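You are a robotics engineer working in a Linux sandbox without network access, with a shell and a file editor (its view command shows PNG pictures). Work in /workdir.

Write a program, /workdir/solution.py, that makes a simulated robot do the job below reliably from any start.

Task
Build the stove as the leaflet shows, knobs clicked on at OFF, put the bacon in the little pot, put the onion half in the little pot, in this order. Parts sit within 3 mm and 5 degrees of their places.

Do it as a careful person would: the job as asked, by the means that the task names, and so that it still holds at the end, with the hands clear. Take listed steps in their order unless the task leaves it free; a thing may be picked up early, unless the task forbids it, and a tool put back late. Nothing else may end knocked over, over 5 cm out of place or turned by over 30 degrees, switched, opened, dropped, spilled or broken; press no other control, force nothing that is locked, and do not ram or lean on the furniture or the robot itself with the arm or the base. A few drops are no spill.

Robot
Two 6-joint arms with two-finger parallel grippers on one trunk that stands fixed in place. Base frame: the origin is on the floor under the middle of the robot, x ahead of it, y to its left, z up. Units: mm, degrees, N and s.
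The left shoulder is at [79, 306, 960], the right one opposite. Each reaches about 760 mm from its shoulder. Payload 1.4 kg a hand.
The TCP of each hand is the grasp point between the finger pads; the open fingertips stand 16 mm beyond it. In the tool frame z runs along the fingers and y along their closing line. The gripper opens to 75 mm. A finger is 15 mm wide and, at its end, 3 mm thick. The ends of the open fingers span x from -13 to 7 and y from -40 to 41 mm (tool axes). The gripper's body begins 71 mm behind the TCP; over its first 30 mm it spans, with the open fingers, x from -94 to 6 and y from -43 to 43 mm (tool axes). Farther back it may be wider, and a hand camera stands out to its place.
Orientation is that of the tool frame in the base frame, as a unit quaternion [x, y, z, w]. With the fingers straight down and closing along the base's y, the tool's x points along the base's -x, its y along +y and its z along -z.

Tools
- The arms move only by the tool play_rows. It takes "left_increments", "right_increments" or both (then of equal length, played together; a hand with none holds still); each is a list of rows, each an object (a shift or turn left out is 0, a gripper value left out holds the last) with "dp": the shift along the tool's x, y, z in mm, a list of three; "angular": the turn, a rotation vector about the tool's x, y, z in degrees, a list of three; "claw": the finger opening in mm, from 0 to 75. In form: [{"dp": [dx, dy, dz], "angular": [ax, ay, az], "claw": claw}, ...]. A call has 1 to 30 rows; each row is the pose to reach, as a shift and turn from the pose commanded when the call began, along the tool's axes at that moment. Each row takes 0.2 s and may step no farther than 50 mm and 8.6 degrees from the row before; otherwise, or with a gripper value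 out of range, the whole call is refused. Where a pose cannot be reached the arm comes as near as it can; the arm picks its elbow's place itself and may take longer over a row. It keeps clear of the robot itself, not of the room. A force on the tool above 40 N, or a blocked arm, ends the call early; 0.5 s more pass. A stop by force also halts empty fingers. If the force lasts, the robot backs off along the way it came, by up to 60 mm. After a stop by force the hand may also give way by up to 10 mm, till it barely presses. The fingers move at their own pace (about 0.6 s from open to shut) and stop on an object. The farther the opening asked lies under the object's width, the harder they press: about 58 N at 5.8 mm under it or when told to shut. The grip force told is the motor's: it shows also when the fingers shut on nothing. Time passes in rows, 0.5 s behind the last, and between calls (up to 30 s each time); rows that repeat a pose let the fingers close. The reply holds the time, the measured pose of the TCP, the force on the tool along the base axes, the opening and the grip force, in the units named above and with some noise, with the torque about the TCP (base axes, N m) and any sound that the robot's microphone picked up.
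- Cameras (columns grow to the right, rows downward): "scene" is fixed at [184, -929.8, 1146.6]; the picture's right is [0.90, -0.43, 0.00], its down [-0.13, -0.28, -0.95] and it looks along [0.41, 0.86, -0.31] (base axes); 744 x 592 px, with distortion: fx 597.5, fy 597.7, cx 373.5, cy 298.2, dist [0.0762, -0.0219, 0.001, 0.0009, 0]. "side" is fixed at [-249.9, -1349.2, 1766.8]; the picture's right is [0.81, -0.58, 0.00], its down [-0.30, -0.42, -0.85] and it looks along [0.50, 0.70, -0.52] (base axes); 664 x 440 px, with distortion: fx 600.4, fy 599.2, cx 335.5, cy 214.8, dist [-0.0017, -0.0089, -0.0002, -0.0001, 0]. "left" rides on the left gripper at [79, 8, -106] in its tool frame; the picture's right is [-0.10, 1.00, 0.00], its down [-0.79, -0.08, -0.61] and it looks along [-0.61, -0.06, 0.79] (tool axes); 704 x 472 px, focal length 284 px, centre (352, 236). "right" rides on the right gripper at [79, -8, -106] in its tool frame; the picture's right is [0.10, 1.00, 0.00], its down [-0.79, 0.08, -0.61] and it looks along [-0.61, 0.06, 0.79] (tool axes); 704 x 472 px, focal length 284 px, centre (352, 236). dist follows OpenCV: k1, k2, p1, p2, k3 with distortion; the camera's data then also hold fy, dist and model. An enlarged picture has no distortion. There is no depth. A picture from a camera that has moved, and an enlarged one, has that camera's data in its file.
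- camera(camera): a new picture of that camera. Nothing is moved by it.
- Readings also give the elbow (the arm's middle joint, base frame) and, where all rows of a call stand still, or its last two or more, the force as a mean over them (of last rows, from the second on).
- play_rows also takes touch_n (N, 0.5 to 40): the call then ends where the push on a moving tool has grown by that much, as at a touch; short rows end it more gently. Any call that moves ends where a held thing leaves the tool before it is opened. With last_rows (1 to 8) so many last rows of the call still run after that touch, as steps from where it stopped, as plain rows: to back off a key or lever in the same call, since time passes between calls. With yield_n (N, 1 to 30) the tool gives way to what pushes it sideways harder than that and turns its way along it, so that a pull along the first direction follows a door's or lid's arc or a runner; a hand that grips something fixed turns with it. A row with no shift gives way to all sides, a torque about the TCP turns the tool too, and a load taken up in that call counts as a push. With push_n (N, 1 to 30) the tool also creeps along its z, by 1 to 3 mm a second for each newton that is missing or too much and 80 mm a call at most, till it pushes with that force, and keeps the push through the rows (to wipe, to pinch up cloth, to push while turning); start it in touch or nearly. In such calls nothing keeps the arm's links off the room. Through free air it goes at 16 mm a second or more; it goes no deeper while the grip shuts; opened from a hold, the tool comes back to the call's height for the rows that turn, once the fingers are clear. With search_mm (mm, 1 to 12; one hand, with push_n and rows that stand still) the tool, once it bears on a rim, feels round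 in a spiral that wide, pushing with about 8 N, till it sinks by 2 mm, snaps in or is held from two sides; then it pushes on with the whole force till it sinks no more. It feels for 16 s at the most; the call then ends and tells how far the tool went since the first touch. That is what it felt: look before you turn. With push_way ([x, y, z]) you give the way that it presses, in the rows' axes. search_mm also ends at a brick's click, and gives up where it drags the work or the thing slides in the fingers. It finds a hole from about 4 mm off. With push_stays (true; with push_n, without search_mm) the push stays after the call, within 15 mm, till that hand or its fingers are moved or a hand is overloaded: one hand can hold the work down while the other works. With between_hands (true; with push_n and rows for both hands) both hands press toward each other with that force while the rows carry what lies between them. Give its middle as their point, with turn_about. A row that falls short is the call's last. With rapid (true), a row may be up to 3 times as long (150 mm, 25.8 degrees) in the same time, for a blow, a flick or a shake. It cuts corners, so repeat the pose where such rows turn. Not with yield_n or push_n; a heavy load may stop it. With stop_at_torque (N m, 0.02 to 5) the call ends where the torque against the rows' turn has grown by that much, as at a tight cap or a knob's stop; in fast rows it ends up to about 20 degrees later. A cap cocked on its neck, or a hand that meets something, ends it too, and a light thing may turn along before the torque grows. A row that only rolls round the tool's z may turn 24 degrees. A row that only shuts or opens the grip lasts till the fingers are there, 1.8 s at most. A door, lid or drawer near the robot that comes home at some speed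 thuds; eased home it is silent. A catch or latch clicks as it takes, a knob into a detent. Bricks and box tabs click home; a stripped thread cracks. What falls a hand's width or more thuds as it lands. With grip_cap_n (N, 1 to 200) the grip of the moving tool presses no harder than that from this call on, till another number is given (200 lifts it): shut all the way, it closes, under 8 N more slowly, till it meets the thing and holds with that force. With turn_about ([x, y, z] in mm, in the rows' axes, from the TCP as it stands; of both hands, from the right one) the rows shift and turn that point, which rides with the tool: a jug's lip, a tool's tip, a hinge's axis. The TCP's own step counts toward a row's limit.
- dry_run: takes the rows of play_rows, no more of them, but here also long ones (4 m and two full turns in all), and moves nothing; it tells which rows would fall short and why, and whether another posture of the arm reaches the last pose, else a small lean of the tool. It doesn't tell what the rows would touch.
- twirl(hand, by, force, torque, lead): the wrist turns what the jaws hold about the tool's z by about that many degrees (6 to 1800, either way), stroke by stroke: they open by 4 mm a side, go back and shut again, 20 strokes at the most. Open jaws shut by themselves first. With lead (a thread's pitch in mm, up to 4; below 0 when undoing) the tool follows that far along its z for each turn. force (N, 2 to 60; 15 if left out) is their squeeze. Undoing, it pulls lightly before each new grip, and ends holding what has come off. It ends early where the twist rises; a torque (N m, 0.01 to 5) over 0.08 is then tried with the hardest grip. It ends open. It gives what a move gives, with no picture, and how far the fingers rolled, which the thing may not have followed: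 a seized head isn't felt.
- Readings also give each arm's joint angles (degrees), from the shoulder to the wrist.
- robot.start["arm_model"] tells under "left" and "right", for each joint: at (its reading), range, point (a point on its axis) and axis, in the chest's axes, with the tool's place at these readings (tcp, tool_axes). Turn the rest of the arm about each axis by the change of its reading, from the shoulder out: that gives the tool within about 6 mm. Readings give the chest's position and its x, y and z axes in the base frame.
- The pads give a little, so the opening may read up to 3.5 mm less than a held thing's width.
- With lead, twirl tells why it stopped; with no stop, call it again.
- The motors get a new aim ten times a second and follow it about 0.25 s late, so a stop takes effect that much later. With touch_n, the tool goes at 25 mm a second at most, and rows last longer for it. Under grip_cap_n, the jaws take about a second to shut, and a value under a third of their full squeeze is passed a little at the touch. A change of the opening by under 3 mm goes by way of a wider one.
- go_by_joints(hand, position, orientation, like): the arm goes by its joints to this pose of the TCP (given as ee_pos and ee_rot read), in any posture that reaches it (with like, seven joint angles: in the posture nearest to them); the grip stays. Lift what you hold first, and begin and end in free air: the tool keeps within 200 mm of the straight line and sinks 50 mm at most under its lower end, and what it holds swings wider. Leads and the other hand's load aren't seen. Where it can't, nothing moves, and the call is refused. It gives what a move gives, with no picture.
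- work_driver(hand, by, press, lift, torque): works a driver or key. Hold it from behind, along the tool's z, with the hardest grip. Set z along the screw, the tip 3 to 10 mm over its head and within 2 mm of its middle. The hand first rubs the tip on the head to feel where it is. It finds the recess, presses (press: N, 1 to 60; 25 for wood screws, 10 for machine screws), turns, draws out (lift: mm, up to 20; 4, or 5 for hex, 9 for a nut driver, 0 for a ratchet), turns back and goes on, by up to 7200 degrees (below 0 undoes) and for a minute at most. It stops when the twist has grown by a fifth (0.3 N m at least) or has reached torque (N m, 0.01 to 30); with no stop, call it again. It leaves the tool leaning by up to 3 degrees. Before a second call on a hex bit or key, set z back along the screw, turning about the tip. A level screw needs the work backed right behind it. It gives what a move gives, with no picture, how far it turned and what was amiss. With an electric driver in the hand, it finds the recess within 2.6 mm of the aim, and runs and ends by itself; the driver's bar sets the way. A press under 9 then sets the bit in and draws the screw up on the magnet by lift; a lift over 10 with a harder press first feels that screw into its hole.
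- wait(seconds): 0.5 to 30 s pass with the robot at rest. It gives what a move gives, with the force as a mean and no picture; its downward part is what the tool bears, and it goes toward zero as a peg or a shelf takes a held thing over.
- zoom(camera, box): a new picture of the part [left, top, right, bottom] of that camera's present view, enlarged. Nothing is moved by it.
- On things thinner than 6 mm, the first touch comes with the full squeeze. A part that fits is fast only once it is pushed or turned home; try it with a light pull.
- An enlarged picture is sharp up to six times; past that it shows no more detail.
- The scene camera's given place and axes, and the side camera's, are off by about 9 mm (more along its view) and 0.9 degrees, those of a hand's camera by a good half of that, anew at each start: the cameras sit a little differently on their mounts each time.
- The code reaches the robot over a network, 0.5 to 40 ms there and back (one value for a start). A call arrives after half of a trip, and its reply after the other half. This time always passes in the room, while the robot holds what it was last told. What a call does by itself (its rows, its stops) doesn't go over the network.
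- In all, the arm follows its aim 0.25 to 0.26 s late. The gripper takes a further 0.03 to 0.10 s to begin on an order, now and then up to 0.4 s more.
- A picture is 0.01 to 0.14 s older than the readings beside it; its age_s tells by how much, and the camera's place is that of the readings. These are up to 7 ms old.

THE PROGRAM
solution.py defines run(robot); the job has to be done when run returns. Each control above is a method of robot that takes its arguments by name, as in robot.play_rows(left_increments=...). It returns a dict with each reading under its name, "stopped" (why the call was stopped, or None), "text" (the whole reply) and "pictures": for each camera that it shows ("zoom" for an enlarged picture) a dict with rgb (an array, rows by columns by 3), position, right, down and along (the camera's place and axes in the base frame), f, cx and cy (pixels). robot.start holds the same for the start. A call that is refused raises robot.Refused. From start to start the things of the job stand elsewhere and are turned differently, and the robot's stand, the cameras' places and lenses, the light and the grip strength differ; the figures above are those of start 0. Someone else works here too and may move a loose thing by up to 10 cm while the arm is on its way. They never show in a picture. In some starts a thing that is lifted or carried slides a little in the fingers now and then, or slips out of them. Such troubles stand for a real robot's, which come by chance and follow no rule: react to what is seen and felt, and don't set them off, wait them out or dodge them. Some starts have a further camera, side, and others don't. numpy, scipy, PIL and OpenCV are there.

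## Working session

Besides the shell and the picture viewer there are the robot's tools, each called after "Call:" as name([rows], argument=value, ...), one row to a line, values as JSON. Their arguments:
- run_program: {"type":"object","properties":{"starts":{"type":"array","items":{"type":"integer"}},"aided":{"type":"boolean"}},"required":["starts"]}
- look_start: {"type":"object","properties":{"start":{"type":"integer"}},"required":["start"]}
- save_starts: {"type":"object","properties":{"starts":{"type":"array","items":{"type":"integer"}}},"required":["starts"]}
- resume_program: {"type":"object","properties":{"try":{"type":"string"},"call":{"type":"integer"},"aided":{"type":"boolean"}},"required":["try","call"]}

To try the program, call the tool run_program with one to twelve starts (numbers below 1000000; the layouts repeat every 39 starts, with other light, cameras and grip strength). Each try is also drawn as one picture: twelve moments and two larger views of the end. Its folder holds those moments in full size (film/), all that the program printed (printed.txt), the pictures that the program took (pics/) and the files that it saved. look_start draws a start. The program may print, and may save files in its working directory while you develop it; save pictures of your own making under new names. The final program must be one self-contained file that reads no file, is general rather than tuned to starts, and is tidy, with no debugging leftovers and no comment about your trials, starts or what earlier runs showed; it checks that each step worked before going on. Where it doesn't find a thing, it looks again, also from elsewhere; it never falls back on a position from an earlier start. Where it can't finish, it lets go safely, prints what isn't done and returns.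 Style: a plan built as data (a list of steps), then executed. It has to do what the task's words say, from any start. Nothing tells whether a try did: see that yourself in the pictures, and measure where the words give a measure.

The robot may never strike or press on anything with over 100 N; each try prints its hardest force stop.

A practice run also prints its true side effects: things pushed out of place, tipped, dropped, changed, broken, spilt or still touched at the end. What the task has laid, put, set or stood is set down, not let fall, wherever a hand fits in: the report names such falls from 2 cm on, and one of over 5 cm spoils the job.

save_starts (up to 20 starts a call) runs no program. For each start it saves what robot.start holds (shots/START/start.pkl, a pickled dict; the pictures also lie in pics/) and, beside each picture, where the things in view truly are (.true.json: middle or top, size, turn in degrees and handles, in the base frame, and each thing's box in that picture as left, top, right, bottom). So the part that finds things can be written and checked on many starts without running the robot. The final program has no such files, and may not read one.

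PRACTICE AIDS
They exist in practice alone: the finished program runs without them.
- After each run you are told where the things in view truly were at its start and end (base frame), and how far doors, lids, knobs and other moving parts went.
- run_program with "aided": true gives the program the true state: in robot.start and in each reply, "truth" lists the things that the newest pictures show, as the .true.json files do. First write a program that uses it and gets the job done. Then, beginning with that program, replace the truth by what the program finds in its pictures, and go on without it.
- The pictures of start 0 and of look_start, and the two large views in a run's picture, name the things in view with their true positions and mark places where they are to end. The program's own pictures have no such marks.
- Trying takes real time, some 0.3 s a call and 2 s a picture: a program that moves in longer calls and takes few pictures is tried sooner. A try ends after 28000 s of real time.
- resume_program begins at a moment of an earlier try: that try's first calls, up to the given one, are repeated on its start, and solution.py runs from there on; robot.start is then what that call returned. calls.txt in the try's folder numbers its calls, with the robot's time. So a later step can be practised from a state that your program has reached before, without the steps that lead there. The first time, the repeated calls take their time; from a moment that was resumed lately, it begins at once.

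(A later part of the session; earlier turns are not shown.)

Call:
run_program(starts=[195,185,196,199,162,170,192,194,197,167], aided=true)

```text
start 195: the program ran to its end; ended at 567 s after 290 calls; force stops 0; side effects: none; picture: runs/038_start195/film.png
truly, at the start (base frame, mm): table stove middle [632.0, 75.0, 775.0], turned -88.0 degrees; alloy ring base middle [485.0, 305.0, 758.0], turned -90.0 degrees; brass flame ring middle [456.0, 82.0, 746.0], turned -32.0 degrees; black flame cover middle [498.0, -145.0, 756.0], turned 89.0 degrees; pan support middle [478.0, 448.0, 774.0], turned -69.0 degrees; alloy ring base middle [466.0, 210.0, 749.0], turned 96.0 degrees; brass flame ring middle [465.0, -63.0, 746.0], turned 143.0 degrees; black flame cover middle [605.0, -153.0, 756.0], turned 65.0 degrees; pan support middle [670.0, 448.0, 774.0], turned -45.0 degrees; little pot middle [693.0, -379.0, 776.0], turned 139.0 degrees; stove knob middle [449.0, -246.0, 762.0], turned 13.0 degrees; stove knob middle [525.0, -262.0, 762.0], turned 9.0 degrees; bacon middle [417.0, -318.0, 758.0], turned 14.0 degrees; little pot top [693.0, -375.0, 752.0], turned -41.0 degrees; onion half middle [541.0, -363.0, 763.0], turned -166.0 degrees; little pot board middle [600.0, -240.0, 759.0], turned -90.0 degrees
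truly, at the end (base frame, mm): table stove middle [632.0, 75.0, 775.0], turned -88.0 degrees; alloy ring base middle [657.0, 158.0, 806.0], turned -98.0 degrees; brass flame ring middle [671.0, -1.0, 819.0], turned -44.0 degrees; black flame cover middle [498.0, -145.0, 756.0], turned 89.0 degrees; pan support middle [478.0, 448.0, 774.0], turned -69.0 degrees; alloy ring base middle [664.0, -5.0, 806.0], turned 67.0 degrees; brass flame ring middle [658.0, 157.0, 815.0], turned 166.0 degrees; black flame cover middle [605.0, -153.0, 756.0], turned 65.0 degrees; pan support middle [670.0, 448.0, 774.0], turned -45.0 degrees; little pot middle [693.0, -379.0, 776.0], turned 139.0 degrees; stove knob middle [558.0, 28.0, 809.0], turned -87.0 degrees; stove knob middle [554.0, 118.0, 809.0], turned -87.0 degrees; bacon middle [417.0, -318.0, 758.0], turned 14.0 degrees; little pot top [693.0, -375.0, 752.0], turned -41.0 degrees; onion half middle [541.0, -363.0, 763.0], turned -166.0 degrees; stove grate board middle [600.0, 390.0, 759.0], turned -90.0 degrees
the brass ring does not sit right
the brass ring cannot be carried to its place from where it seems to be
the brass ring cannot be carried to its place from where it seems to be
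not done: put a brass ring on the right base
not done: put a black cover on the left ring
not done: put a black cover on the right ring
not done: put a pan support round the left burner
not done: put a pan support round the right burner
not done: put the little pot on the right support
not done: put the bacon in the little pot
not done: put the onion half in the little pot
not done: see that the little pot still sits right

start 185: the program ran to its end; ended at 932 s after 463 calls; force stops 0; side effects: onion half was let fall 4 cm into its place; picture: runs/038_start185/film.png
truly, at the start (base frame, mm): table stove middle [635.0, 75.0, 775.0], turned -90.0 degrees; alloy ring base middle [450.0, 326.0, 758.0], turned -7.0 degrees; brass flame ring middle [579.0, 300.0, 755.0], turned 20.0 degrees; black flame cover middle [543.0, -151.0, 756.0], turned 177.0 degrees; pan support middle [494.0, 527.0, 772.0], turned 85.0 degrees; alloy ring base middle [477.0, 226.0, 749.0], turned -2.0 degrees; brass flame ring middle [469.0, 12.0, 746.0], turned 96.0 degrees; black flame cover middle [433.0, -161.0, 753.0], turned -103.0 degrees; pan support middle [670.0, 448.0, 774.0], turned -45.0 degrees; little pot middle [673.0, -291.0, 777.0], turned -89.0 degrees; stove knob middle [402.0, -262.0, 753.0], turned 65.0 degrees; stove knob middle [531.0, -241.0, 762.0], turned -50.0 degrees; bacon middle [491.0, -392.0, 758.0], turned -13.0 degrees; little pot top [673.0, -291.0, 753.0], turned 91.0 degrees; onion half middle [562.0, -361.0, 763.0], turned -38.0 degrees; stove grate board middle [600.0, 390.0, 759.0], turned -90.0 degrees
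truly, at the end (base frame, mm): table stove middle [635.0, 75.0, 775.0], turned -90.0 degrees; alloy ring base middle [663.0, 157.0, 806.0], turned -29.0 degrees; brass flame ring middle [662.0, 156.0, 815.0], turned 20.0 degrees; black flame cover middle [663.0, 156.0, 823.0], turned -174.0 degrees; pan support middle [662.0, 158.0, 817.0], turned 0.0 degrees; alloy ring base middle [663.0, -7.0, 806.0], turned -34.0 degrees; brass flame ring middle [664.0, -6.0, 815.0], turned 85.0 degrees; black flame cover middle [664.0, -6.0, 823.0], turned -74.0 degrees; pan support middle [663.0, -7.0, 817.0], turned -90.0 degrees; little pot middle [665.0, -8.0, 870.0], turned -91.0 degrees; stove knob middle [559.0, 30.0, 809.0], turned -90.0 degrees; stove knob middle [559.0, 120.0, 809.0], turned -90.0 degrees; bacon middle [691.0, -17.0, 859.0], turned 27.0 degrees; little pot top [665.0, -8.0, 846.0], turned 89.0 degrees; onion half middle [648.0, -5.0, 860.0], turned -9.0 degrees; stove grate board middle [600.0, 390.0, 759.0], turned -90.0 degrees
the pan support is not where it was
the little pot does not sit right
the little pot does not sit right
the fingers did not get round the little pot
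the little pot does not show in the hand as it was taken

start 196: the program ran to its end; ended at 635 s after 311 calls; force stops 0; side effects: none; picture: runs/038_start196/film.png
truly, at the start (base frame, mm): table stove middle [535.0, 125.0, 775.0], turned -90.0 degrees; alloy ring base middle [326.0, 353.0, 755.0], turned -108.0 degrees; brass flame ring middle [580.0, 355.0, 755.0], turned -90.0 degrees; black flame cover middle [616.0, -178.0, 756.0], turned 180.0 degrees; pan support middle [364.0, 513.0, 774.0], turned 49.0 degrees; alloy ring base middle [373.0, 138.0, 749.0], turned -172.0 degrees; brass flame ring middle [360.0, 16.0, 746.0], turned 4.0 degrees; black flame cover middle [562.0, -98.0, 756.0], turned -90.0 degrees; pan support middle [552.0, 474.0, 774.0], turned 176.0 degrees; little pot middle [573.0, -289.0, 777.0], turned -2.0 degrees; stove knob middle [318.0, -197.0, 753.0], turned -144.0 degrees; stove knob middle [482.0, -164.0, 762.0], turned -78.0 degrees; bacon middle [351.0, -269.0, 762.0], turned 69.0 degrees; little pot top [573.0, -289.0, 753.0], turned 178.0 degrees; onion half middle [441.0, -330.0, 760.0], turned 92.0 degrees; little pot board middle [500.0, -190.0, 759.0], turned -90.0 degrees
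truly, at the end (base frame, mm): table stove middle [535.0, 125.0, 775.0], turned -90.0 degrees; alloy ring base middle [562.0, 43.0, 806.0], turned 112.0 degrees; brass flame ring middle [563.0, 208.0, 815.0], turned -60.0 degrees; black flame cover middle [562.0, 42.0, 823.0], turned -111.0 degrees; pan support middle [563.0, 43.0, 817.0], turned 0.0 degrees; alloy ring base middle [563.0, 207.0, 806.0], turned -129.0 degrees; brass flame ring middle [562.0, 42.0, 815.0], turned 15.0 degrees; black flame cover middle [563.0, 208.0, 823.0], turned -61.0 degrees; pan support middle [562.0, 208.0, 817.0], turned 90.0 degrees; little pot middle [562.0, 43.0, 870.0], turned 87.0 degrees; stove knob middle [459.0, 170.0, 809.0], turned -89.0 degrees; stove knob middle [459.0, 80.0, 809.0], turned -91.0 degrees; bacon middle [585.0, 48.0, 859.0], turned 30.0 degrees; little pot top [562.0, 43.0, 846.0], turned -93.0 degrees; onion half middle [544.0, 32.0, 870.0], turned -111.0 degrees; stove grate board middle [500.0, 440.0, 759.0], turned -90.0 degrees
the left arm did not get there: stopped in row 9 (left hand): the held thing left the tool; the commanded pose is now the measured one
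the fingers did not get round the black cover

start 199: the program ran to its end; ended at 630 s after 296 calls; force stops 0; side effects: none; picture: runs/038_start199/film.png
truly, at the start (base frame, mm): table stove middle [585.0, 225.0, 775.0], turned -90.0 degrees; alloy ring base middle [393.0, 469.0, 758.0], turned -15.0 degrees; brass flame ring middle [422.0, 308.0, 746.0], turned -59.0 degrees; black flame cover middle [388.0, 185.0, 747.0], turned -82.0 degrees; pan support middle [401.0, 626.0, 774.0], turned -135.0 degrees; alloy ring base middle [563.0, 457.0, 758.0], turned 13.0 degrees; brass flame ring middle [404.0, 46.0, 753.0], turned -20.0 degrees; black flame cover middle [480.0, -83.0, 756.0], turned 69.0 degrees; pan support middle [612.0, 620.0, 774.0], turned -45.0 degrees; little pot middle [622.0, -199.0, 777.0], turned 11.0 degrees; stove knob middle [365.0, -28.0, 753.0], turned 102.0 degrees; stove knob middle [545.0, 26.0, 762.0], turned -149.0 degrees; bacon middle [404.0, -131.0, 762.0], turned -46.0 degrees; little pot top [622.0, -199.0, 753.0], turned -169.0 degrees; onion half middle [498.0, -165.0, 763.0], turned -90.0 degrees; little pot board middle [550.0, -90.0, 759.0], turned -90.0 degrees
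truly, at the end (base frame, mm): table stove middle [585.0, 225.0, 775.0], turned -90.0 degrees; alloy ring base middle [613.0, 143.0, 806.0], turned -65.0 degrees; brass flame ring middle [614.0, 143.0, 815.0], turned -79.0 degrees; black flame cover middle [614.0, 143.0, 823.0], turned -92.0 degrees; pan support middle [613.0, 307.0, 817.0], turned -90.0 degrees; alloy ring base middle [614.0, 307.0, 806.0], turned 3.0 degrees; brass flame ring middle [614.0, 306.0, 815.0], turned 27.0 degrees; black flame cover middle [613.0, 306.0, 823.0], turned 118.0 degrees; pan support middle [612.0, 144.0, 817.0], turned -91.0 degrees; little pot middle [612.0, 142.0, 870.0], turned 90.0 degrees; stove knob middle [509.0, 270.0, 809.0], turned -88.0 degrees; stove knob middle [509.0, 180.0, 809.0], turned -89.0 degrees; bacon middle [637.0, 136.0, 859.0], turned -20.0 degrees; little pot top [612.0, 142.0, 846.0], turned -90.0 degrees; onion half middle [591.0, 177.0, 861.0], turned 158.0 degrees; stove grate board middle [543.0, 561.0, 759.0], turned -90.0 degrees

start 162: the program ran to its end; ended at 702 s after 349 calls; force stops 0; side effects: none; picture: runs/038_start162/film.png
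truly, at the start (base frame, mm): table stove middle [585.0, 125.0, 775.0], turned -90.0 degrees; alloy ring base middle [404.0, 451.0, 758.0], turned 175.0 degrees; brass flame ring middle [413.0, 200.0, 746.0], turned -123.0 degrees; black flame cover middle [416.0, -35.0, 749.0], turned -51.0 degrees; pan support middle [418.0, 571.0, 771.0], turned 88.0 degrees; alloy ring base middle [464.0, 363.0, 758.0], turned -62.0 degrees; brass flame ring middle [401.0, 90.0, 746.0], turned -81.0 degrees; black flame cover middle [556.0, -385.0, 747.0], turned 111.0 degrees; pan support middle [612.0, 589.0, 772.0], turned 39.0 degrees; little pot middle [627.0, -240.0, 777.0], turned -109.0 degrees; stove knob middle [365.0, -121.0, 753.0], turned 94.0 degrees; stove knob middle [510.0, -132.0, 762.0], turned -160.0 degrees; bacon middle [375.0, -297.0, 759.0], turned 34.0 degrees; little pot top [627.0, -240.0, 753.0], turned 71.0 degrees; onion half middle [408.0, -204.0, 763.0], turned -107.0 degrees; little pot board middle [550.0, -190.0, 759.0], turned -90.0 degrees
truly, at the end (base frame, mm): table stove middle [585.0, 125.0, 775.0], turned -90.0 degrees; alloy ring base middle [613.0, 207.0, 806.0], turned 145.0 degrees; brass flame ring middle [612.0, 42.0, 815.0], turned -133.0 degrees; black flame cover middle [613.0, 206.0, 823.0], turned 29.0 degrees; pan support middle [614.0, 208.0, 817.0], turned 0.0 degrees; alloy ring base middle [612.0, 43.0, 806.0], turned -92.0 degrees; brass flame ring middle [613.0, 206.0, 815.0], turned -62.0 degrees; black flame cover middle [612.0, 42.0, 823.0], turned 140.0 degrees; pan support middle [613.0, 44.0, 817.0], turned 0.0 degrees; little pot middle [614.0, 45.0, 870.0], turned -93.0 degrees; stove knob middle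 [509.0, 80.0, 809.0], turned -89.0 degrees; stove knob middle [509.0, 170.0, 809.0], turned -89.0 degrees; bacon middle [622.0, 46.0, 859.0], turned 68.0 degrees; little pot top [614.0, 45.0, 846.0], turned 87.0 degrees; onion half middle [586.0, 15.0, 861.0], turned -15.0 degrees; stove grate board middle [550.0, 440.0, 759.0], turned -90.0 degrees
the fingers did not get round the knob
the little pot does not sit right
the fingers did not get round the little pot

start 170: the program ran to its end; ended at 548 s after 269 calls; force stops 0; side effects: onion half was let fall 3 cm into its place; picture: runs/038_start170/film.png
truly, at the start (base frame, mm): table stove middle [535.0, 125.0, 775.0], turned -90.0 degrees; alloy ring base middle [366.0, 279.0, 749.0], turned -99.0 degrees; brass flame ring middle [589.0, 332.0, 755.0], turned -6.0 degrees; black flame cover middle [470.0, -98.0, 756.0], turned -90.0 degrees; pan support middle [412.0, 498.0, 774.0], turned -45.0 degrees; alloy ring base middle [360.0, 186.0, 749.0], turned 157.0 degrees; brass flame ring middle [377.0, -161.0, 755.0], turned -4.0 degrees; black flame cover middle [362.0, 53.0, 747.0], turned -12.0 degrees; pan support middle [583.0, 543.0, 774.0], turned 85.0 degrees; little pot middle [568.0, -238.0, 777.0], turned -90.0 degrees; stove knob middle [295.0, -82.0, 753.0], turned -161.0 degrees; stove knob middle [443.0, -178.0, 762.0], turned -90.0 degrees; bacon middle [377.0, -225.0, 762.0], turned -161.0 degrees; little pot top [568.0, -238.0, 753.0], turned 90.0 degrees; onion half middle [448.0, -265.0, 763.0], turned -90.0 degrees; little pot board middle [500.0, -190.0, 759.0], turned -90.0 degrees
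truly, at the end (base frame, mm): table stove middle [535.0, 125.0, 775.0], turned -90.0 degrees; alloy ring base middle [563.0, 44.0, 806.0], turned -60.0 degrees; brass flame ring middle [563.0, 44.0, 815.0], turned -27.0 degrees; black flame cover middle [563.0, 206.0, 823.0], turned -61.0 degrees; pan support middle [562.0, 208.0, 817.0], turned -90.0 degrees; alloy ring base middle [563.0, 207.0, 806.0], turned 167.0 degrees; brass flame ring middle [563.0, 206.0, 815.0], turned 35.0 degrees; black flame cover middle [562.0, 45.0, 823.0], turned 7.0 degrees; pan support middle [563.0, 43.0, 817.0], turned 0.0 degrees; little pot middle [562.0, 44.0, 870.0], turned -90.0 degrees; stove knob middle [459.0, 170.0, 809.0], turned -91.0 degrees; stove knob middle [459.0, 80.0, 809.0], turned -91.0 degrees; bacon middle [582.0, 39.0, 859.0], turned -107.0 degrees; little pot top [562.0, 44.0, 846.0], turned 90.0 degrees; onion half middle [543.0, 36.0, 860.0], turned 41.0 degrees; stove grate board middle [500.0, 440.0, 759.0], turned -90.0 degrees

start 192: the program ran to its end; ended at 620 s after 312 calls; force stops 0; side effects: none; picture: runs/038_start192/film.png
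truly, at the start (base frame, mm): table stove middle [468.0, 218.0, 775.0], turned -1.0 degrees; alloy ring base middle [277.0, 513.0, 755.0], turned -79.0 degrees; brass flame ring middle [590.0, 406.0, 746.0], turned -50.0 degrees; black flame cover middle [378.0, -210.0, 747.0], turned -179.0 degrees; pan support middle [362.0, 648.0, 774.0], turned -45.0 degrees; alloy ring base middle [422.0, 381.0, 749.0], turned -109.0 degrees; brass flame ring middle [292.0, 53.0, 755.0], turned 116.0 degrees; black flame cover middle [512.0, 52.0, 756.0], turned -90.0 degrees; pan support middle [520.0, 648.0, 774.0], turned -45.0 degrees; little pot middle [517.0, -187.0, 775.0], turned -110.0 degrees; stove knob middle [280.0, -17.0, 759.0], turned 116.0 degrees; stove knob middle [420.0, 6.0, 762.0], turned -139.0 degrees; bacon middle [292.0, -182.0, 759.0], turned 153.0 degrees; little pot top [517.0, -183.0, 751.0], turned 70.0 degrees; onion half middle [367.0, -108.0, 763.0], turned 132.0 degrees; stove grate board middle [450.0, 590.0, 759.0], turned -90.0 degrees
truly, at the end (base frame, mm): table stove middle [468.0, 218.0, 775.0], turned -1.0 degrees; alloy ring base middle [550.0, 244.0, 806.0], turned -101.0 degrees; brass flame ring middle [386.0, 248.0, 815.0], turned -72.0 degrees; black flame cover middle [551.0, 243.0, 823.0], turned -122.0 degrees; pan support middle [386.0, 248.0, 817.0], turned 179.0 degrees; alloy ring base middle [386.0, 248.0, 806.0], turned -161.0 degrees; brass flame ring middle [551.0, 243.0, 815.0], turned 153.0 degrees; black flame cover middle [386.0, 248.0, 823.0], turned -62.0 degrees; pan support middle [550.0, 245.0, 817.0], turned -92.0 degrees; little pot middle [550.0, 244.0, 870.0], turned -2.0 degrees; stove knob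 middle [511.0, 141.0, 809.0], turned -2.0 degrees; stove knob middle [421.0, 143.0, 809.0], turned -1.0 degrees; bacon middle [580.0, 238.0, 859.0], turned -98.0 degrees; little pot top [550.0, 244.0, 846.0], turned 178.0 degrees; onion half middle [532.0, 248.0, 860.0], turned -179.0 degrees; stove grate board middle [450.0, 590.0, 759.0], turned -90.0 degrees
the little pot does not sit right

start 194: the program ran to its end; ended at 592 s after 282 calls; force stops 0; side effects: none; picture: runs/038_start194/film.png
truly, at the start (base frame, mm): table stove middle [441.0, 222.0, 775.0], turned -89.0 degrees; alloy ring base middle [261.0, 336.0, 749.0], turned 93.0 degrees; brass flame ring middle [480.0, 455.0, 755.0], turned -90.0 degrees; black flame cover middle [276.0, 84.0, 747.0], turned -7.0 degrees; pan support middle [275.0, 675.0, 771.0], turned -46.0 degrees; alloy ring base middle [335.0, 442.0, 758.0], turned -119.0 degrees; brass flame ring middle [259.0, 233.0, 746.0], turned -80.0 degrees; black flame cover middle [275.0, -274.0, 747.0], turned -54.0 degrees; pan support middle [470.0, 598.0, 774.0], turned -45.0 degrees; little pot middle [490.0, -154.0, 777.0], turned -101.0 degrees; stove knob middle [298.0, 10.0, 762.0], turned 162.0 degrees; stove knob middle [397.0, -6.0, 762.0], turned 24.0 degrees; bacon middle [215.0, -102.0, 753.0], turned -179.0 degrees; little pot top [490.0, -154.0, 753.0], turned 79.0 degrees; onion half middle [364.0, -195.0, 763.0], turned -33.0 degrees; little pot board middle [400.0, -90.0, 759.0], turned -90.0 degrees
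truly, at the end (base frame, mm): table stove middle [441.0, 222.0, 775.0], turned -89.0 degrees; alloy ring base middle [470.0, 141.0, 806.0], turned 4.0 degrees; brass flame ring middle [467.0, 305.0, 815.0], turned -108.0 degrees; black flame cover middle [467.0, 304.0, 823.0], turned 74.0 degrees; pan support middle [467.0, 306.0, 817.0], turned -89.0 degrees; alloy ring base middle [468.0, 305.0, 806.0], turned -157.0 degrees; brass flame ring middle [470.0, 141.0, 815.0], turned -118.0 degrees; black flame cover middle [470.0, 141.0, 823.0], turned -3.0 degrees; pan support middle [470.0, 141.0, 817.0], turned -89.0 degrees; little pot middle [470.0, 142.0, 870.0], turned -89.0 degrees; stove knob middle [365.0, 266.0, 809.0], turned -87.0 degrees; stove knob middle [366.0, 176.0, 809.0], turned -91.0 degrees; bacon middle [467.0, 167.0, 859.0], turned 109.0 degrees; little pot top [470.0, 142.0, 846.0], turned 91.0 degrees; onion half middle [491.0, 122.0, 860.0], turned 8.0 degrees; stove grate board middle [400.0, 540.0, 759.0], turned -90.0 degrees
the knob is not where it was
the fingers did not get round the little pot

start 197: the program ran to its end; ended at 428 s after 208 calls; force stops 0; side effects: none; picture: runs/038_start197/film.png
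truly, at the start (base frame, mm): table stove middle [418.0, 173.0, 775.0], turned 93.0 degrees; alloy ring base middle [285.0, 405.0, 758.0], turned -90.0 degrees; brass flame ring middle [513.0, 398.0, 755.0], turned -46.0 degrees; black flame cover middle [235.0, -198.0, 755.0], turned -121.0 degrees; pan support middle [282.0, 549.0, 774.0], turned -175.0 degrees; alloy ring base middle [377.0, 405.0, 758.0], turned -90.0 degrees; brass flame ring middle [237.0, 158.0, 746.0], turned -59.0 degrees; black flame cover middle [462.0, -48.0, 756.0], turned -90.0 degrees; pan support middle [470.0, 548.0, 774.0], turned -45.0 degrees; little pot middle [468.0, -188.0, 777.0], turned -90.0 degrees; stove knob middle [232.0, -117.0, 760.0], turned 58.0 degrees; stove knob middle [343.0, -128.0, 762.0], turned -90.0 degrees; bacon middle [258.0, -317.0, 753.0], turned -105.0 degrees; little pot top [468.0, -188.0, 753.0], turned 90.0 degrees; onion half middle [350.0, -266.0, 763.0], turned -143.0 degrees; little pot board middle [400.0, -140.0, 759.0], turned -90.0 degrees
truly, at the end (base frame, mm): table stove middle [418.0, 173.0, 775.0], turned 93.0 degrees; alloy ring base middle [285.0, 405.0, 758.0], turned -90.0 degrees; brass flame ring middle [513.0, 398.0, 755.0], turned -46.0 degrees; black flame cover middle [235.0, -198.0, 754.0], turned -121.0 degrees; pan support middle [282.0, 549.0, 774.0], turned -175.0 degrees; alloy ring base middle [377.0, 405.0, 758.0], turned -90.0 degrees; brass flame ring middle [237.0, 158.0, 746.0], turned -59.0 degrees; black flame cover middle [462.0, -48.0, 756.0], turned -90.0 degrees; pan support middle [470.0, 548.0, 774.0], turned -45.0 degrees; little pot middle [468.0, -188.0, 777.0], turned -90.0 degrees; stove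 knob middle [530.0, 268.0, 752.0], turned 3.0 degrees; stove knob middle [496.0, 132.0, 809.0], turned 93.0 degrees; bacon middle [258.0, -317.0, 753.0], turned -105.0 degrees; little pot top [468.0, -188.0, 753.0], turned 90.0 degrees; onion half middle [350.0, -266.0, 763.0], turned -143.0 degrees; stove grate board middle [400.0, 490.0, 759.0], turned -90.0 degrees
the knob did not click
the left arm did not get there: out of reach
the left arm did not get there: out of reach
the left arm did not get there: out of reach
the left arm did not get there: out of reach
the left arm did not get there: out of reach
not done: click the right knob on at OFF
not done: put an alloy base on the left tube
not done: put an alloy base on the right tube
not done: put a brass ring on the left base
not done: put a brass ring on the right base
not done: put a black cover on the left ring
not done: put a black cover on the right ring
not done: put a pan support round the left burner
not done: put a pan support round the right burner
not done: put the little pot on the right support
not done: put the bacon in the little pot
not done: put the onion half in the little pot
not done: see that the little pot still sits right

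start 167: the program ran to its end; ended at 699 s after 363 calls; force stops 0; side effects: none; picture: runs/038_start167/film.png
truly, at the start (base frame, mm): table stove middle [435.0, 275.0, 775.0], turned -90.0 degrees; alloy ring base middle [228.0, 430.0, 749.0], turned -135.0 degrees; brass flame ring middle [391.0, 495.0, 755.0], turned -46.0 degrees; black flame cover middle [461.0, 30.0, 756.0], turned 143.0 degrees; pan support middle [283.0, 681.0, 774.0], turned 109.0 degrees; alloy ring base middle [264.0, 307.0, 749.0], turned 143.0 degrees; brass flame ring middle [282.0, 52.0, 755.0], turned -90.0 degrees; black flame cover middle [261.0, 150.0, 747.0], turned 157.0 degrees; pan support middle [470.0, 648.0, 774.0], turned -45.0 degrees; little pot middle [481.0, -139.0, 777.0], turned -166.0 degrees; stove knob middle [247.0, -49.0, 762.0], turned -123.0 degrees; stove knob middle [343.0, -28.0, 762.0], turned -90.0 degrees; bacon middle [263.0, -188.0, 758.0], turned -13.0 degrees; little pot top [481.0, -139.0, 753.0], turned 14.0 degrees; onion half middle [348.0, -115.0, 763.0], turned -90.0 degrees; little pot board middle [400.0, -40.0, 759.0], turned -90.0 degrees
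truly, at the end (base frame, mm): table stove middle [435.0, 275.0, 775.0], turned -90.0 degrees; alloy ring base middle [462.0, 357.0, 806.0], turned 131.0 degrees; brass flame ring middle [462.0, 193.0, 815.0], turned -67.0 degrees; black flame cover middle [461.0, 193.0, 823.0], turned 166.0 degrees; pan support middle [462.0, 358.0, 817.0], turned 90.0 degrees; alloy ring base middle [462.0, 193.0, 806.0], turned -169.0 degrees; brass flame ring middle [462.0, 357.0, 815.0], turned -51.0 degrees; black flame cover middle [463.0, 357.0, 823.0], turned -145.0 degrees; pan support middle [463.0, 192.0, 817.0], turned -90.0 degrees; little pot middle [460.0, 194.0, 870.0], turned -90.0 degrees; stove knob middle [359.0, 230.0, 809.0], turned -90.0 degrees; stove knob middle [359.0, 320.0, 809.0], turned -92.0 degrees; bacon middle [490.0, 186.0, 859.0], turned 71.0 degrees; little pot top [460.0, 194.0, 846.0], turned 90.0 degrees; onion half middle [444.0, 197.0, 860.0], turned -161.0 degrees; stove grate board middle [400.0, 590.0, 759.0], turned -90.0 degrees
the left arm did not get there: stopped in row 9 (left hand): the held thing left the tool; the commanded pose is now the measured one
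the black cover is not where it was
the little pot does not sit right
```

```bash
cd /workdir; grep -n "STEP\|TROUBLE" runs/038_start197/dbg.txt; sed -n '/STEP click the right knob/,$p' runs/038_start197/dbg.txt | cut -c1-220 | head -80
```

```text
54:STEP click the left knob on at OFF 141.41
73:STEP click the right knob on at OFF 213.77
100:TROUBLE the knob did not click
106:STEP click the right knob on at OFF 338.71
137:TROUBLE the left arm did not get there: out of reach
142:TROUBLE the left arm did not get there: out of reach
143:STEP click the right knob on at OFF 461.59
STEP click the right knob on at OFF 213.77
 leg knob left 13.25 tilt 36.00 final True [61.59 41.14 99.01 29.09 81.69 83.52] [-7.41 63.32 61.11 77.59 59.98 51.5 ]
   inspect #20 knob 0.61 205 [  0.03   4.79 -12.71  -4.24   7.08  -6.06] lean 24.82 z 747.05
 leg knob left 21.76 tilt 36.00 final True [ 56.95  38.2  116.84   3.98  70.52  94.34] [-9.97 49.66 86.25 55.47 55.07 71.38]
   take miss [ 0.18  0.92 -0.87  0.32  0.12  0.09]
   gripped 30.80 32 60.30 [ 0.45  0.26 -0.58  0.17  0.14  0.19]
   kept/slid 0.42 132.70 0.82 146.36 3.68
   in hand #21 knob 0.82 146 [ 0.97  0.01 -4.55  0.51 -9.12 -2.26] lean 9.36 z 835.09
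   stove 0.66 552.90 [-4.93 -1.49 -1.77 -0.07 -0.13 -0.46]
   line up [ 0.    1.28  0.   -0.56 -0.09  0.  ]
   line up [ 0.    1.42  0.    0.26 -0.08  0.  ]
   line up [ 0.    1.39  0.   -0.47 -0.08  0.  ]
   line up [ 0.    1.39  0.    0.04 -0.03  0.  ]
   lowered [ 0.77 -1.55  9.32 -1.32 -0.23  0.02] (-6.10 0.10 5.20)
   lowered [ 1.76  0.19  8.56 -1.54 -0.38  0.41] (0.10 4.20 7.90)
   kept/slid 0.80 146.33 0.81 146.35 1.02
   in hand #22 knob 0.80 146 [ 0.    0.04  0.05  0.11  0.11 -0.25] lean 1.68 z 836.54
   stove 0.65 557.62 [-0.64  0.78  2.02 -0.01 -0.08 -0.07]
   line up [ 0.    1.8   0.    0.33 -0.11  0.  ]
   line up [ 0.    1.96  0.   -0.58 -0.15  0.  ]
   line up [ 0.    1.98  0.    0.32 -0.23  0.  ]
   line up [ 0.    2.    0.   -0.09 -0.24  0.  ]
   lowered [ 0.37  0.01  5.95 -0.53  0.35  0.12] (-4.30 -0.40 6.00)
   lowered [ 1.05 -0.06  5.51 -0.63  0.28  0.15] (0.00 0.10 7.60)
   push 6 [-0.65  1.13 -1.34  0.76  0.23 -0.08] (-2.90 -2.20 6.00)
   push 9 [ 0.42  2.01 -2.32  1.21  0.03 -0.11] (2.10 -1.40 8.60)
   push 11 [ 0.26  2.59 -4.19  1.59  0.18 -0.07] (-1.60 -2.80 8.70)
TROUBLE the knob did not click
   line up [ 0.    1.88  0.   -0.46 -0.33  0.  ]
   line up [ 0.    1.88  0.   -0.08 -0.2   0.  ]
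   line up [ 0.    1.91  0.   -0.1  -0.03  0.  ]
   lowered [ 0.71 -3.81  8.04 -1.69 -0.2  -0.5 ] (-0.50 1.50 4.60)
   lowered [-1.71 -4.65  7.18 -2.08  0.7  -0.83] (-2.00 2.20 5.50)
STEP click the right knob on at OFF 338.71
 leg knob left 14.94 tilt 27.00 final True [61.44 43.47 93.58 33.75 80.8  69.06] [-3.97 60.82 58.71 78.77 68.72 47.46]
   inspect #23 knob 0.79 209 [ 0.43  0.44 -3.01  4.63 -5.12 11.3 ] lean 29.29 z 752.52
 leg knob left 21.68 tilt 36.00 final True [ 60.79  40.07 102.75  24.62  79.47  87.59] [-7.56 62.19 61.25 78.55 59.7  51.33]
   take miss [-0.61  0.01  0.08  0.14  0.17  0.09]
   gripped 30.50 32 59.20 [ 0.15 -2.32  0.6  -0.32  0.11  0.05]
   kept/slid 0.74 136.22 0.74 135.22 1.00
   in hand #24 knob 0.74 136 [-0.67 -0.36 -0.17  1.24 -0.17 -0.05] lean 3.14 z 828.44
   stove 0.65 542.27 [ 4.12  0.18 -1.13  0.05  0.    0.  ]
   line up [0.   1.39 0.   2.17 0.12 0.  ]
   line up [0.   1.65 0.   2.38 0.08 0.  ]
   line up [0.   1.63 0.   2.32 0.06 0.  ]
   line up [0.   1.6  0.   2.22 0.05 0.  ]
   lowered [ 9.25 -1.3   8.82 -0.7  -2.27  0.47] (-5.50 -0.20 7.30)
   lowered [10.08 -0.28  8.58 -1.08 -2.29  0.92] (-4.50 2.20 7.00)
   kept/slid 0.74 135.20 0.73 137.74 1.00
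   in hand #25 knob 0.74 135 [-0.06 -0.11  0.11  0.16  0.04  0.09] lean 5.89 z 830.64
   stove 0.63 489.55 [ 2.53  0.57  2.68  0.09  0.19 -0.05]
   line up [0.   1.61 0.   0.18 0.02 0.  ]
   lowered [ 0.82 -1.63  7.44 -0.66 -0.03  0.41] (-5.90 0.60 5.00)
   lowered [ 0.29 -3.17  7.43 -1.35  0.26  0.75] (-1.00 0.30 5.10)
   kept/slid 0.72 136.72 0.72 136.72 1.00
   in hand #26 knob 0.72 136 [-0.13  0.08  0.11 -0.24 -0.17 -0.01] lean 3.38 z 830.60
   stove 0.65 538.18 [ 0.53 -0.37  1.55  0.18  0.25 -0.2 ]
   line up [0.   1.5  0.   2.63 0.08 0.  ]
   line up [0.   1.69 0.   2.56 0.09 0.  ]
   line up [0.   1.6  0.   2.47 0.09 0.  ]
   line up [0.   1.62 0.   2.39 0.07 0.  ]
   lowered [ 8.86 -1.26  9.22 -0.62 -2.1   0.48] (-9.30 -2.00 1.80)
   lowered [ 7.62 -2.26  9.03 -1.75 -1.63  1.22] (-12.30 -2.10 1.20)
   REPLY None (left hand out of reach, approached as far as the arm can: row 2 (row 2: joint 4 at its end (1 is at the shoulder); short by 8.0 mm and 0.0 degrees)) ()
TROUBLE the left arm did not get there: out of reach
   REPLY None (left hand out of reach, approached as far as the arm can: row 4 (row 4: joint 4 at its end (1 is at the shoulder); short by 4.0 mm and 0.0 degrees)) ()
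   REPLY None (left hand out of reach, approached as far as the arm can: row 3 (row 3: joint 4 at its end (1 is at the shoulder); short by 6.0 mm and 0.0 degrees)) ()
   REPLY None (left hand out of reach, approached as far as the arm can: row 3 (row 3: joint 4 at its end (1 is at the shoulder); short by 7.0 mm and 0.0 degrees)) ()
   REPLY None (left hand out of reach, approached as far as the arm can: row 1 (row 1: the arm can't take that pose from this posture; short by 0.0 mm and 9.0 degrees)) ()
TROUBLE the left arm did not get there: out of reach
STEP click the right knob on at OFF 461.59
candidate knob [380.   374.4  758.22] 0.60 0.52 [386.14 364.47 745.82] 0.05 -84.55
candidate knob [505.   134.4  745.81] 0.60 0.66 [479.41 151.73 798.45] 0.47 98.15
candidate knob [445.    34.4  797.81] 0.51 0.25 [459.13 -21.61 756.83] 0.26 145.72
candidate knob [515.   294.4  745.81] 0.37 0.16 [519.42 295.04 746.11] 0.13 172.91
   examine #29 knob 0.31 0 [  1.6   -6.22  12.52   0.07   0.04 -85.23] lean 0.07 z 758.34
candidate knob [190.   534.4  745.81] 0.72 0.19 [189.97 538.96 745.68] 0.23 -178.74
candidate knob [195.   614.4  745.81] 0.69 0.33 [195.36 616.25 745.58] 0.42 47.79
candidate knob [375.   589.4  758.22] 0.64 0.32 [383.62 584.26 758.16] 0.04 -71.17
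candidate knob [425.   624.4  758.22] 0.58 0.30 [424.34 608.9  758.39] 0.36 91.66
```

```bash
cd /workdir; sed -n '/STEP put a brass ring on the right/,$p' runs/038_start195/dbg.txt | cut -c1-220 | head -80
```

```text
STEP put a brass ring on the right base 529.44
 leg brass ring right 50.73 tilt 50.00 final True [ 43.92  50.66  99.99 -20.02  92.56   2.92] [26.12 70.9  40.88 19.2  93.05  3.14]
   inspect #35 brass ring 0.70 198 [-1.42 -2.67  1.74 -0.33  0.42 -0.  ] lean 0.39 z 741.79
 leg brass ring right 24.41 tilt 41.00 final False [43.56 52.17 89.71 -2.12 91.77  3.06] [  8.14  43.39 106.39  -9.78  88.6   -1.36]
   take miss [ 0.25  0.44  0.92  0.15  0.07 -0.05]
   gripped 50.60 51 57.80 [ 0.44  0.44  0.72  0.17  0.04 -0.07]
   kept/slid 0.57 143.40 0.53 149.88 0.91
   in hand #36 brass ring 0.57 143 [-0.04  0.13 -0.23 -0.14  0.26 -0.06] lean 0.11 z 769.89
   stove 0.52 455.26 [-4.33 -1.8  -0.16  0.09  0.02  0.04]
   line up [ 0.    1.57  0.   -0.09 -0.08  0.  ]
   lowered [ 1.95  0.11  4.07  0.04 -0.7   0.  ] (-2.70 -0.70 2.90)
   lowered [ 2.15  0.17  3.88  0.04 -0.7   0.01] (-3.40 -0.40 4.60)
STEP put a brass ring on the right base 591.88
 leg brass ring right 14.71 tilt 53.00 final True [  8.06  42.93 118.01 -33.    88.27  -1.08] [26.23 67.55 49.33 11.05 93.29  3.05]
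   inspect #37 brass ring 0.72 190 [-0.03  0.33  4.49 -0.11  0.25  0.  ] lean 0.27 z 751.82
 leg brass ring right 8.09 tilt 53.00 final True [  8.1   42.47 118.03 -32.56  88.31  -1.05] [26.23 67.71 49.47 10.74 93.29  3.05]
   take miss [ 0.35 -0.07  1.35 -0.07 -0.11  0.03]
   gripped 50.30 51 58.50 [ 0.47 -0.06  1.33 -0.06 -0.16  0.03]
   kept/slid 0.54 127.29 0.63 113.32 1.17
   in hand #38 brass ring 0.54 127 [ 0.29 -0.98 -0.07  1.35  0.2  -0.22] lean 0.86 z 839.07
   stove 0.47 719.83 [-1.29 -1.   -1.36 -0.21  0.16 -0.09]
   line up [ 0.    1.01  0.   -0.66  0.03  0.  ]
   line up [ 0.    1.06  0.   -0.22  0.03  0.  ]
   line up [ 0.    1.07  0.   -0.19  0.03  0.  ]
   lowered [-0.3  -0.04  5.4  -0.19 -0.01  0.21] (-5.20 -2.60 2.70)
   lowered [-0.49 -0.15  5.08 -0.21  0.02  0.21] (-4.20 -2.10 3.70)
   kept/slid 0.55 130.01 0.61 111.83 1.05
   in hand #39 brass ring 0.55 130 [ 0.02  0.04  0.04 -0.12 -0.09  0.29] lean 0.95 z 846.79
   stove 0.48 718.24 [-0.7   0.18 -0.62 -0.2   0.08  0.05]
   line up [ 0.    0.79  0.    0.09 -0.24  0.  ]
   line up [0.   0.82 0.   0.21 0.01 0.  ]
   line up [ 0.    0.8   0.   -0.14  0.02  0.  ]
   lowered [-0.18 -0.31  5.1   0.13  0.09  0.1 ] (-6.80 -3.50 3.20)
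   lowered [-0.27 -0.58  4.99  0.08  0.09  0.05] (-4.80 -2.70 3.80)
   kept/slid 0.55 126.97 0.62 112.23 1.07
   in hand #40 brass ring 0.55 126 [ 0.04 -0.13 -0.07  0.18  0.05  0.01] lean 0.71 z 847.08
   stove 0.49 719.99 [-0.68 -0.16 -0.15 -0.15  0.14  0.04]
   line up [ 0.    0.78  0.    0.42 -0.26  0.  ]
   line up [ 0.    0.77  0.   -0.03 -0.04  0.  ]
   lowered [ 0.09 -0.06  4.26  0.07  0.17  0.06] (-3.70 -2.20 1.60)
   lowered [ 0.44 -0.16  3.83 -0.02  0.23  0.  ] (-8.30 -3.80 3.30)
   kept/slid 0.59 114.83 0.66 113.18 1.21
   in hand #41 brass ring 0.59 114 [ 0.19 -0.   -0.5   0.12  0.28 -0.13] lean 0.34 z 841.88
   stove 0.47 730.25 [-0.62 -0.08 -0.46 -0.03  0.09  0.05]
   line up [ 0.    0.79  0.    0.45 -0.17  0.  ]
   line up [ 0.    0.81  0.    0.23 -0.1   0.  ]
   line up [ 0.    0.83  0.    0.06 -0.09  0.  ]
   lowered [ 0.97  0.17  5.75 -0.09 -0.08 -0.03] (-5.90 -3.30 2.00)
   lowered [ 2.46  0.91  6.2   0.1  -0.48 -0.03] (-7.00 -3.00 3.00)
   kept/slid 0.61 114.03 0.66 112.24 1.12
   in hand #42 brass ring 0.61 114 [ 0.38 -0.16 -0.54  0.27  0.17  0.27] lean 0.72 z 845.03
   stove 0.48 692.31 [-0.07 -0.5  -0.24 -0.24  0.28 -0.08]
   line up [ 0.    1.28  0.    0.37 -0.59  0.  ]
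   line up [ 0.    1.32  0.    0.44 -0.01  0.  ]
   line up [ 0.    1.3   0.    0.41 -0.01  0.  ]
   line up [ 0.    1.32  0.   -0.36 -0.01  0.  ]
   lowered [1.09 0.48 5.97 0.18 0.06 0.23] (-6.00 -3.50 2.20)
   lowered [ 2.84  1.32  5.85  0.4  -0.39  0.23] (-6.80 -3.30 2.00)
   kept/slid 0.67 113.95 0.74 113.04 1.17
   in hand #43 brass ring 0.67 113 [ 0.39 -0.18 -0.62  0.31  0.25  0.3 ] lean 0.58 z 844.51
   stove 0.48 699.95 [-0.18 -0.42 -0.72 -0.2   0.32 -0.08]
   line up [0.   1.44 0.   0.34 0.18 0.  ]
   line up [0.   1.51 0.   0.4  0.09 0.  ]
   line up [ 0.    1.54  0.   -0.44  0.08  0.  ]
   line up [0.   1.5  0.   0.21 0.08 0.  ]
   lowered [ 1.04  0.78  6.21 -0.08 -0.18  0.2 ] (-7.20 -3.60 1.70)
   lowered [ 3.68  2.04  6.37  0.15 -0.67  0.2 ] (-2.40 -0.90 1.70)
   stove 0.49 586.65 [ 1.65  0.85 -0.76  0.02  0.38  0.54]
   check #44 brass ring 0.27 130 [-3.83  0.14 -5.29 -5.71 -3.65  0.19] lean 6.78 z 807.21
      TRUE brass ring [-4.69  8.32] z 819.00 yaw 0.00 tilt 11
   stove 0.54 1306.16 [-0.41 -0.77 -0.3   0.22 -0.3  -0.01]
   check #45 brass ring 0.57 193 [ -3.84   8.46   4.52 -10.69  -4.75   0.06] lean 11.69 z 815.15
      TRUE brass ring [-4.69  8.32] z 819.00 yaw 0.00 tilt 11
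   stove 0.63 915.79 [-0.03  0.64  1.38  0.08 -0.33  0.02]
   check #46 brass ring 0.62 197 [ -4.23   8.09   4.67 -10.5   -4.91  -0.02] lean 11.59 z 814.95
      TRUE brass ring [-4.69  8.32] z 819.00 yaw 0.00 tilt 11
TROUBLE the brass ring does not sit right
STEP put a brass ring on the right base 750.07
 leg brass ring left inf tilt 45.00 final True [  23.81   90.78 -407.68  128.19   80.56   -2.88] [  36.77   88.28 -270.86  109.29  123.96  -41.68]
TROUBLE the brass ring cannot be carried to its place from where it seems to be
```

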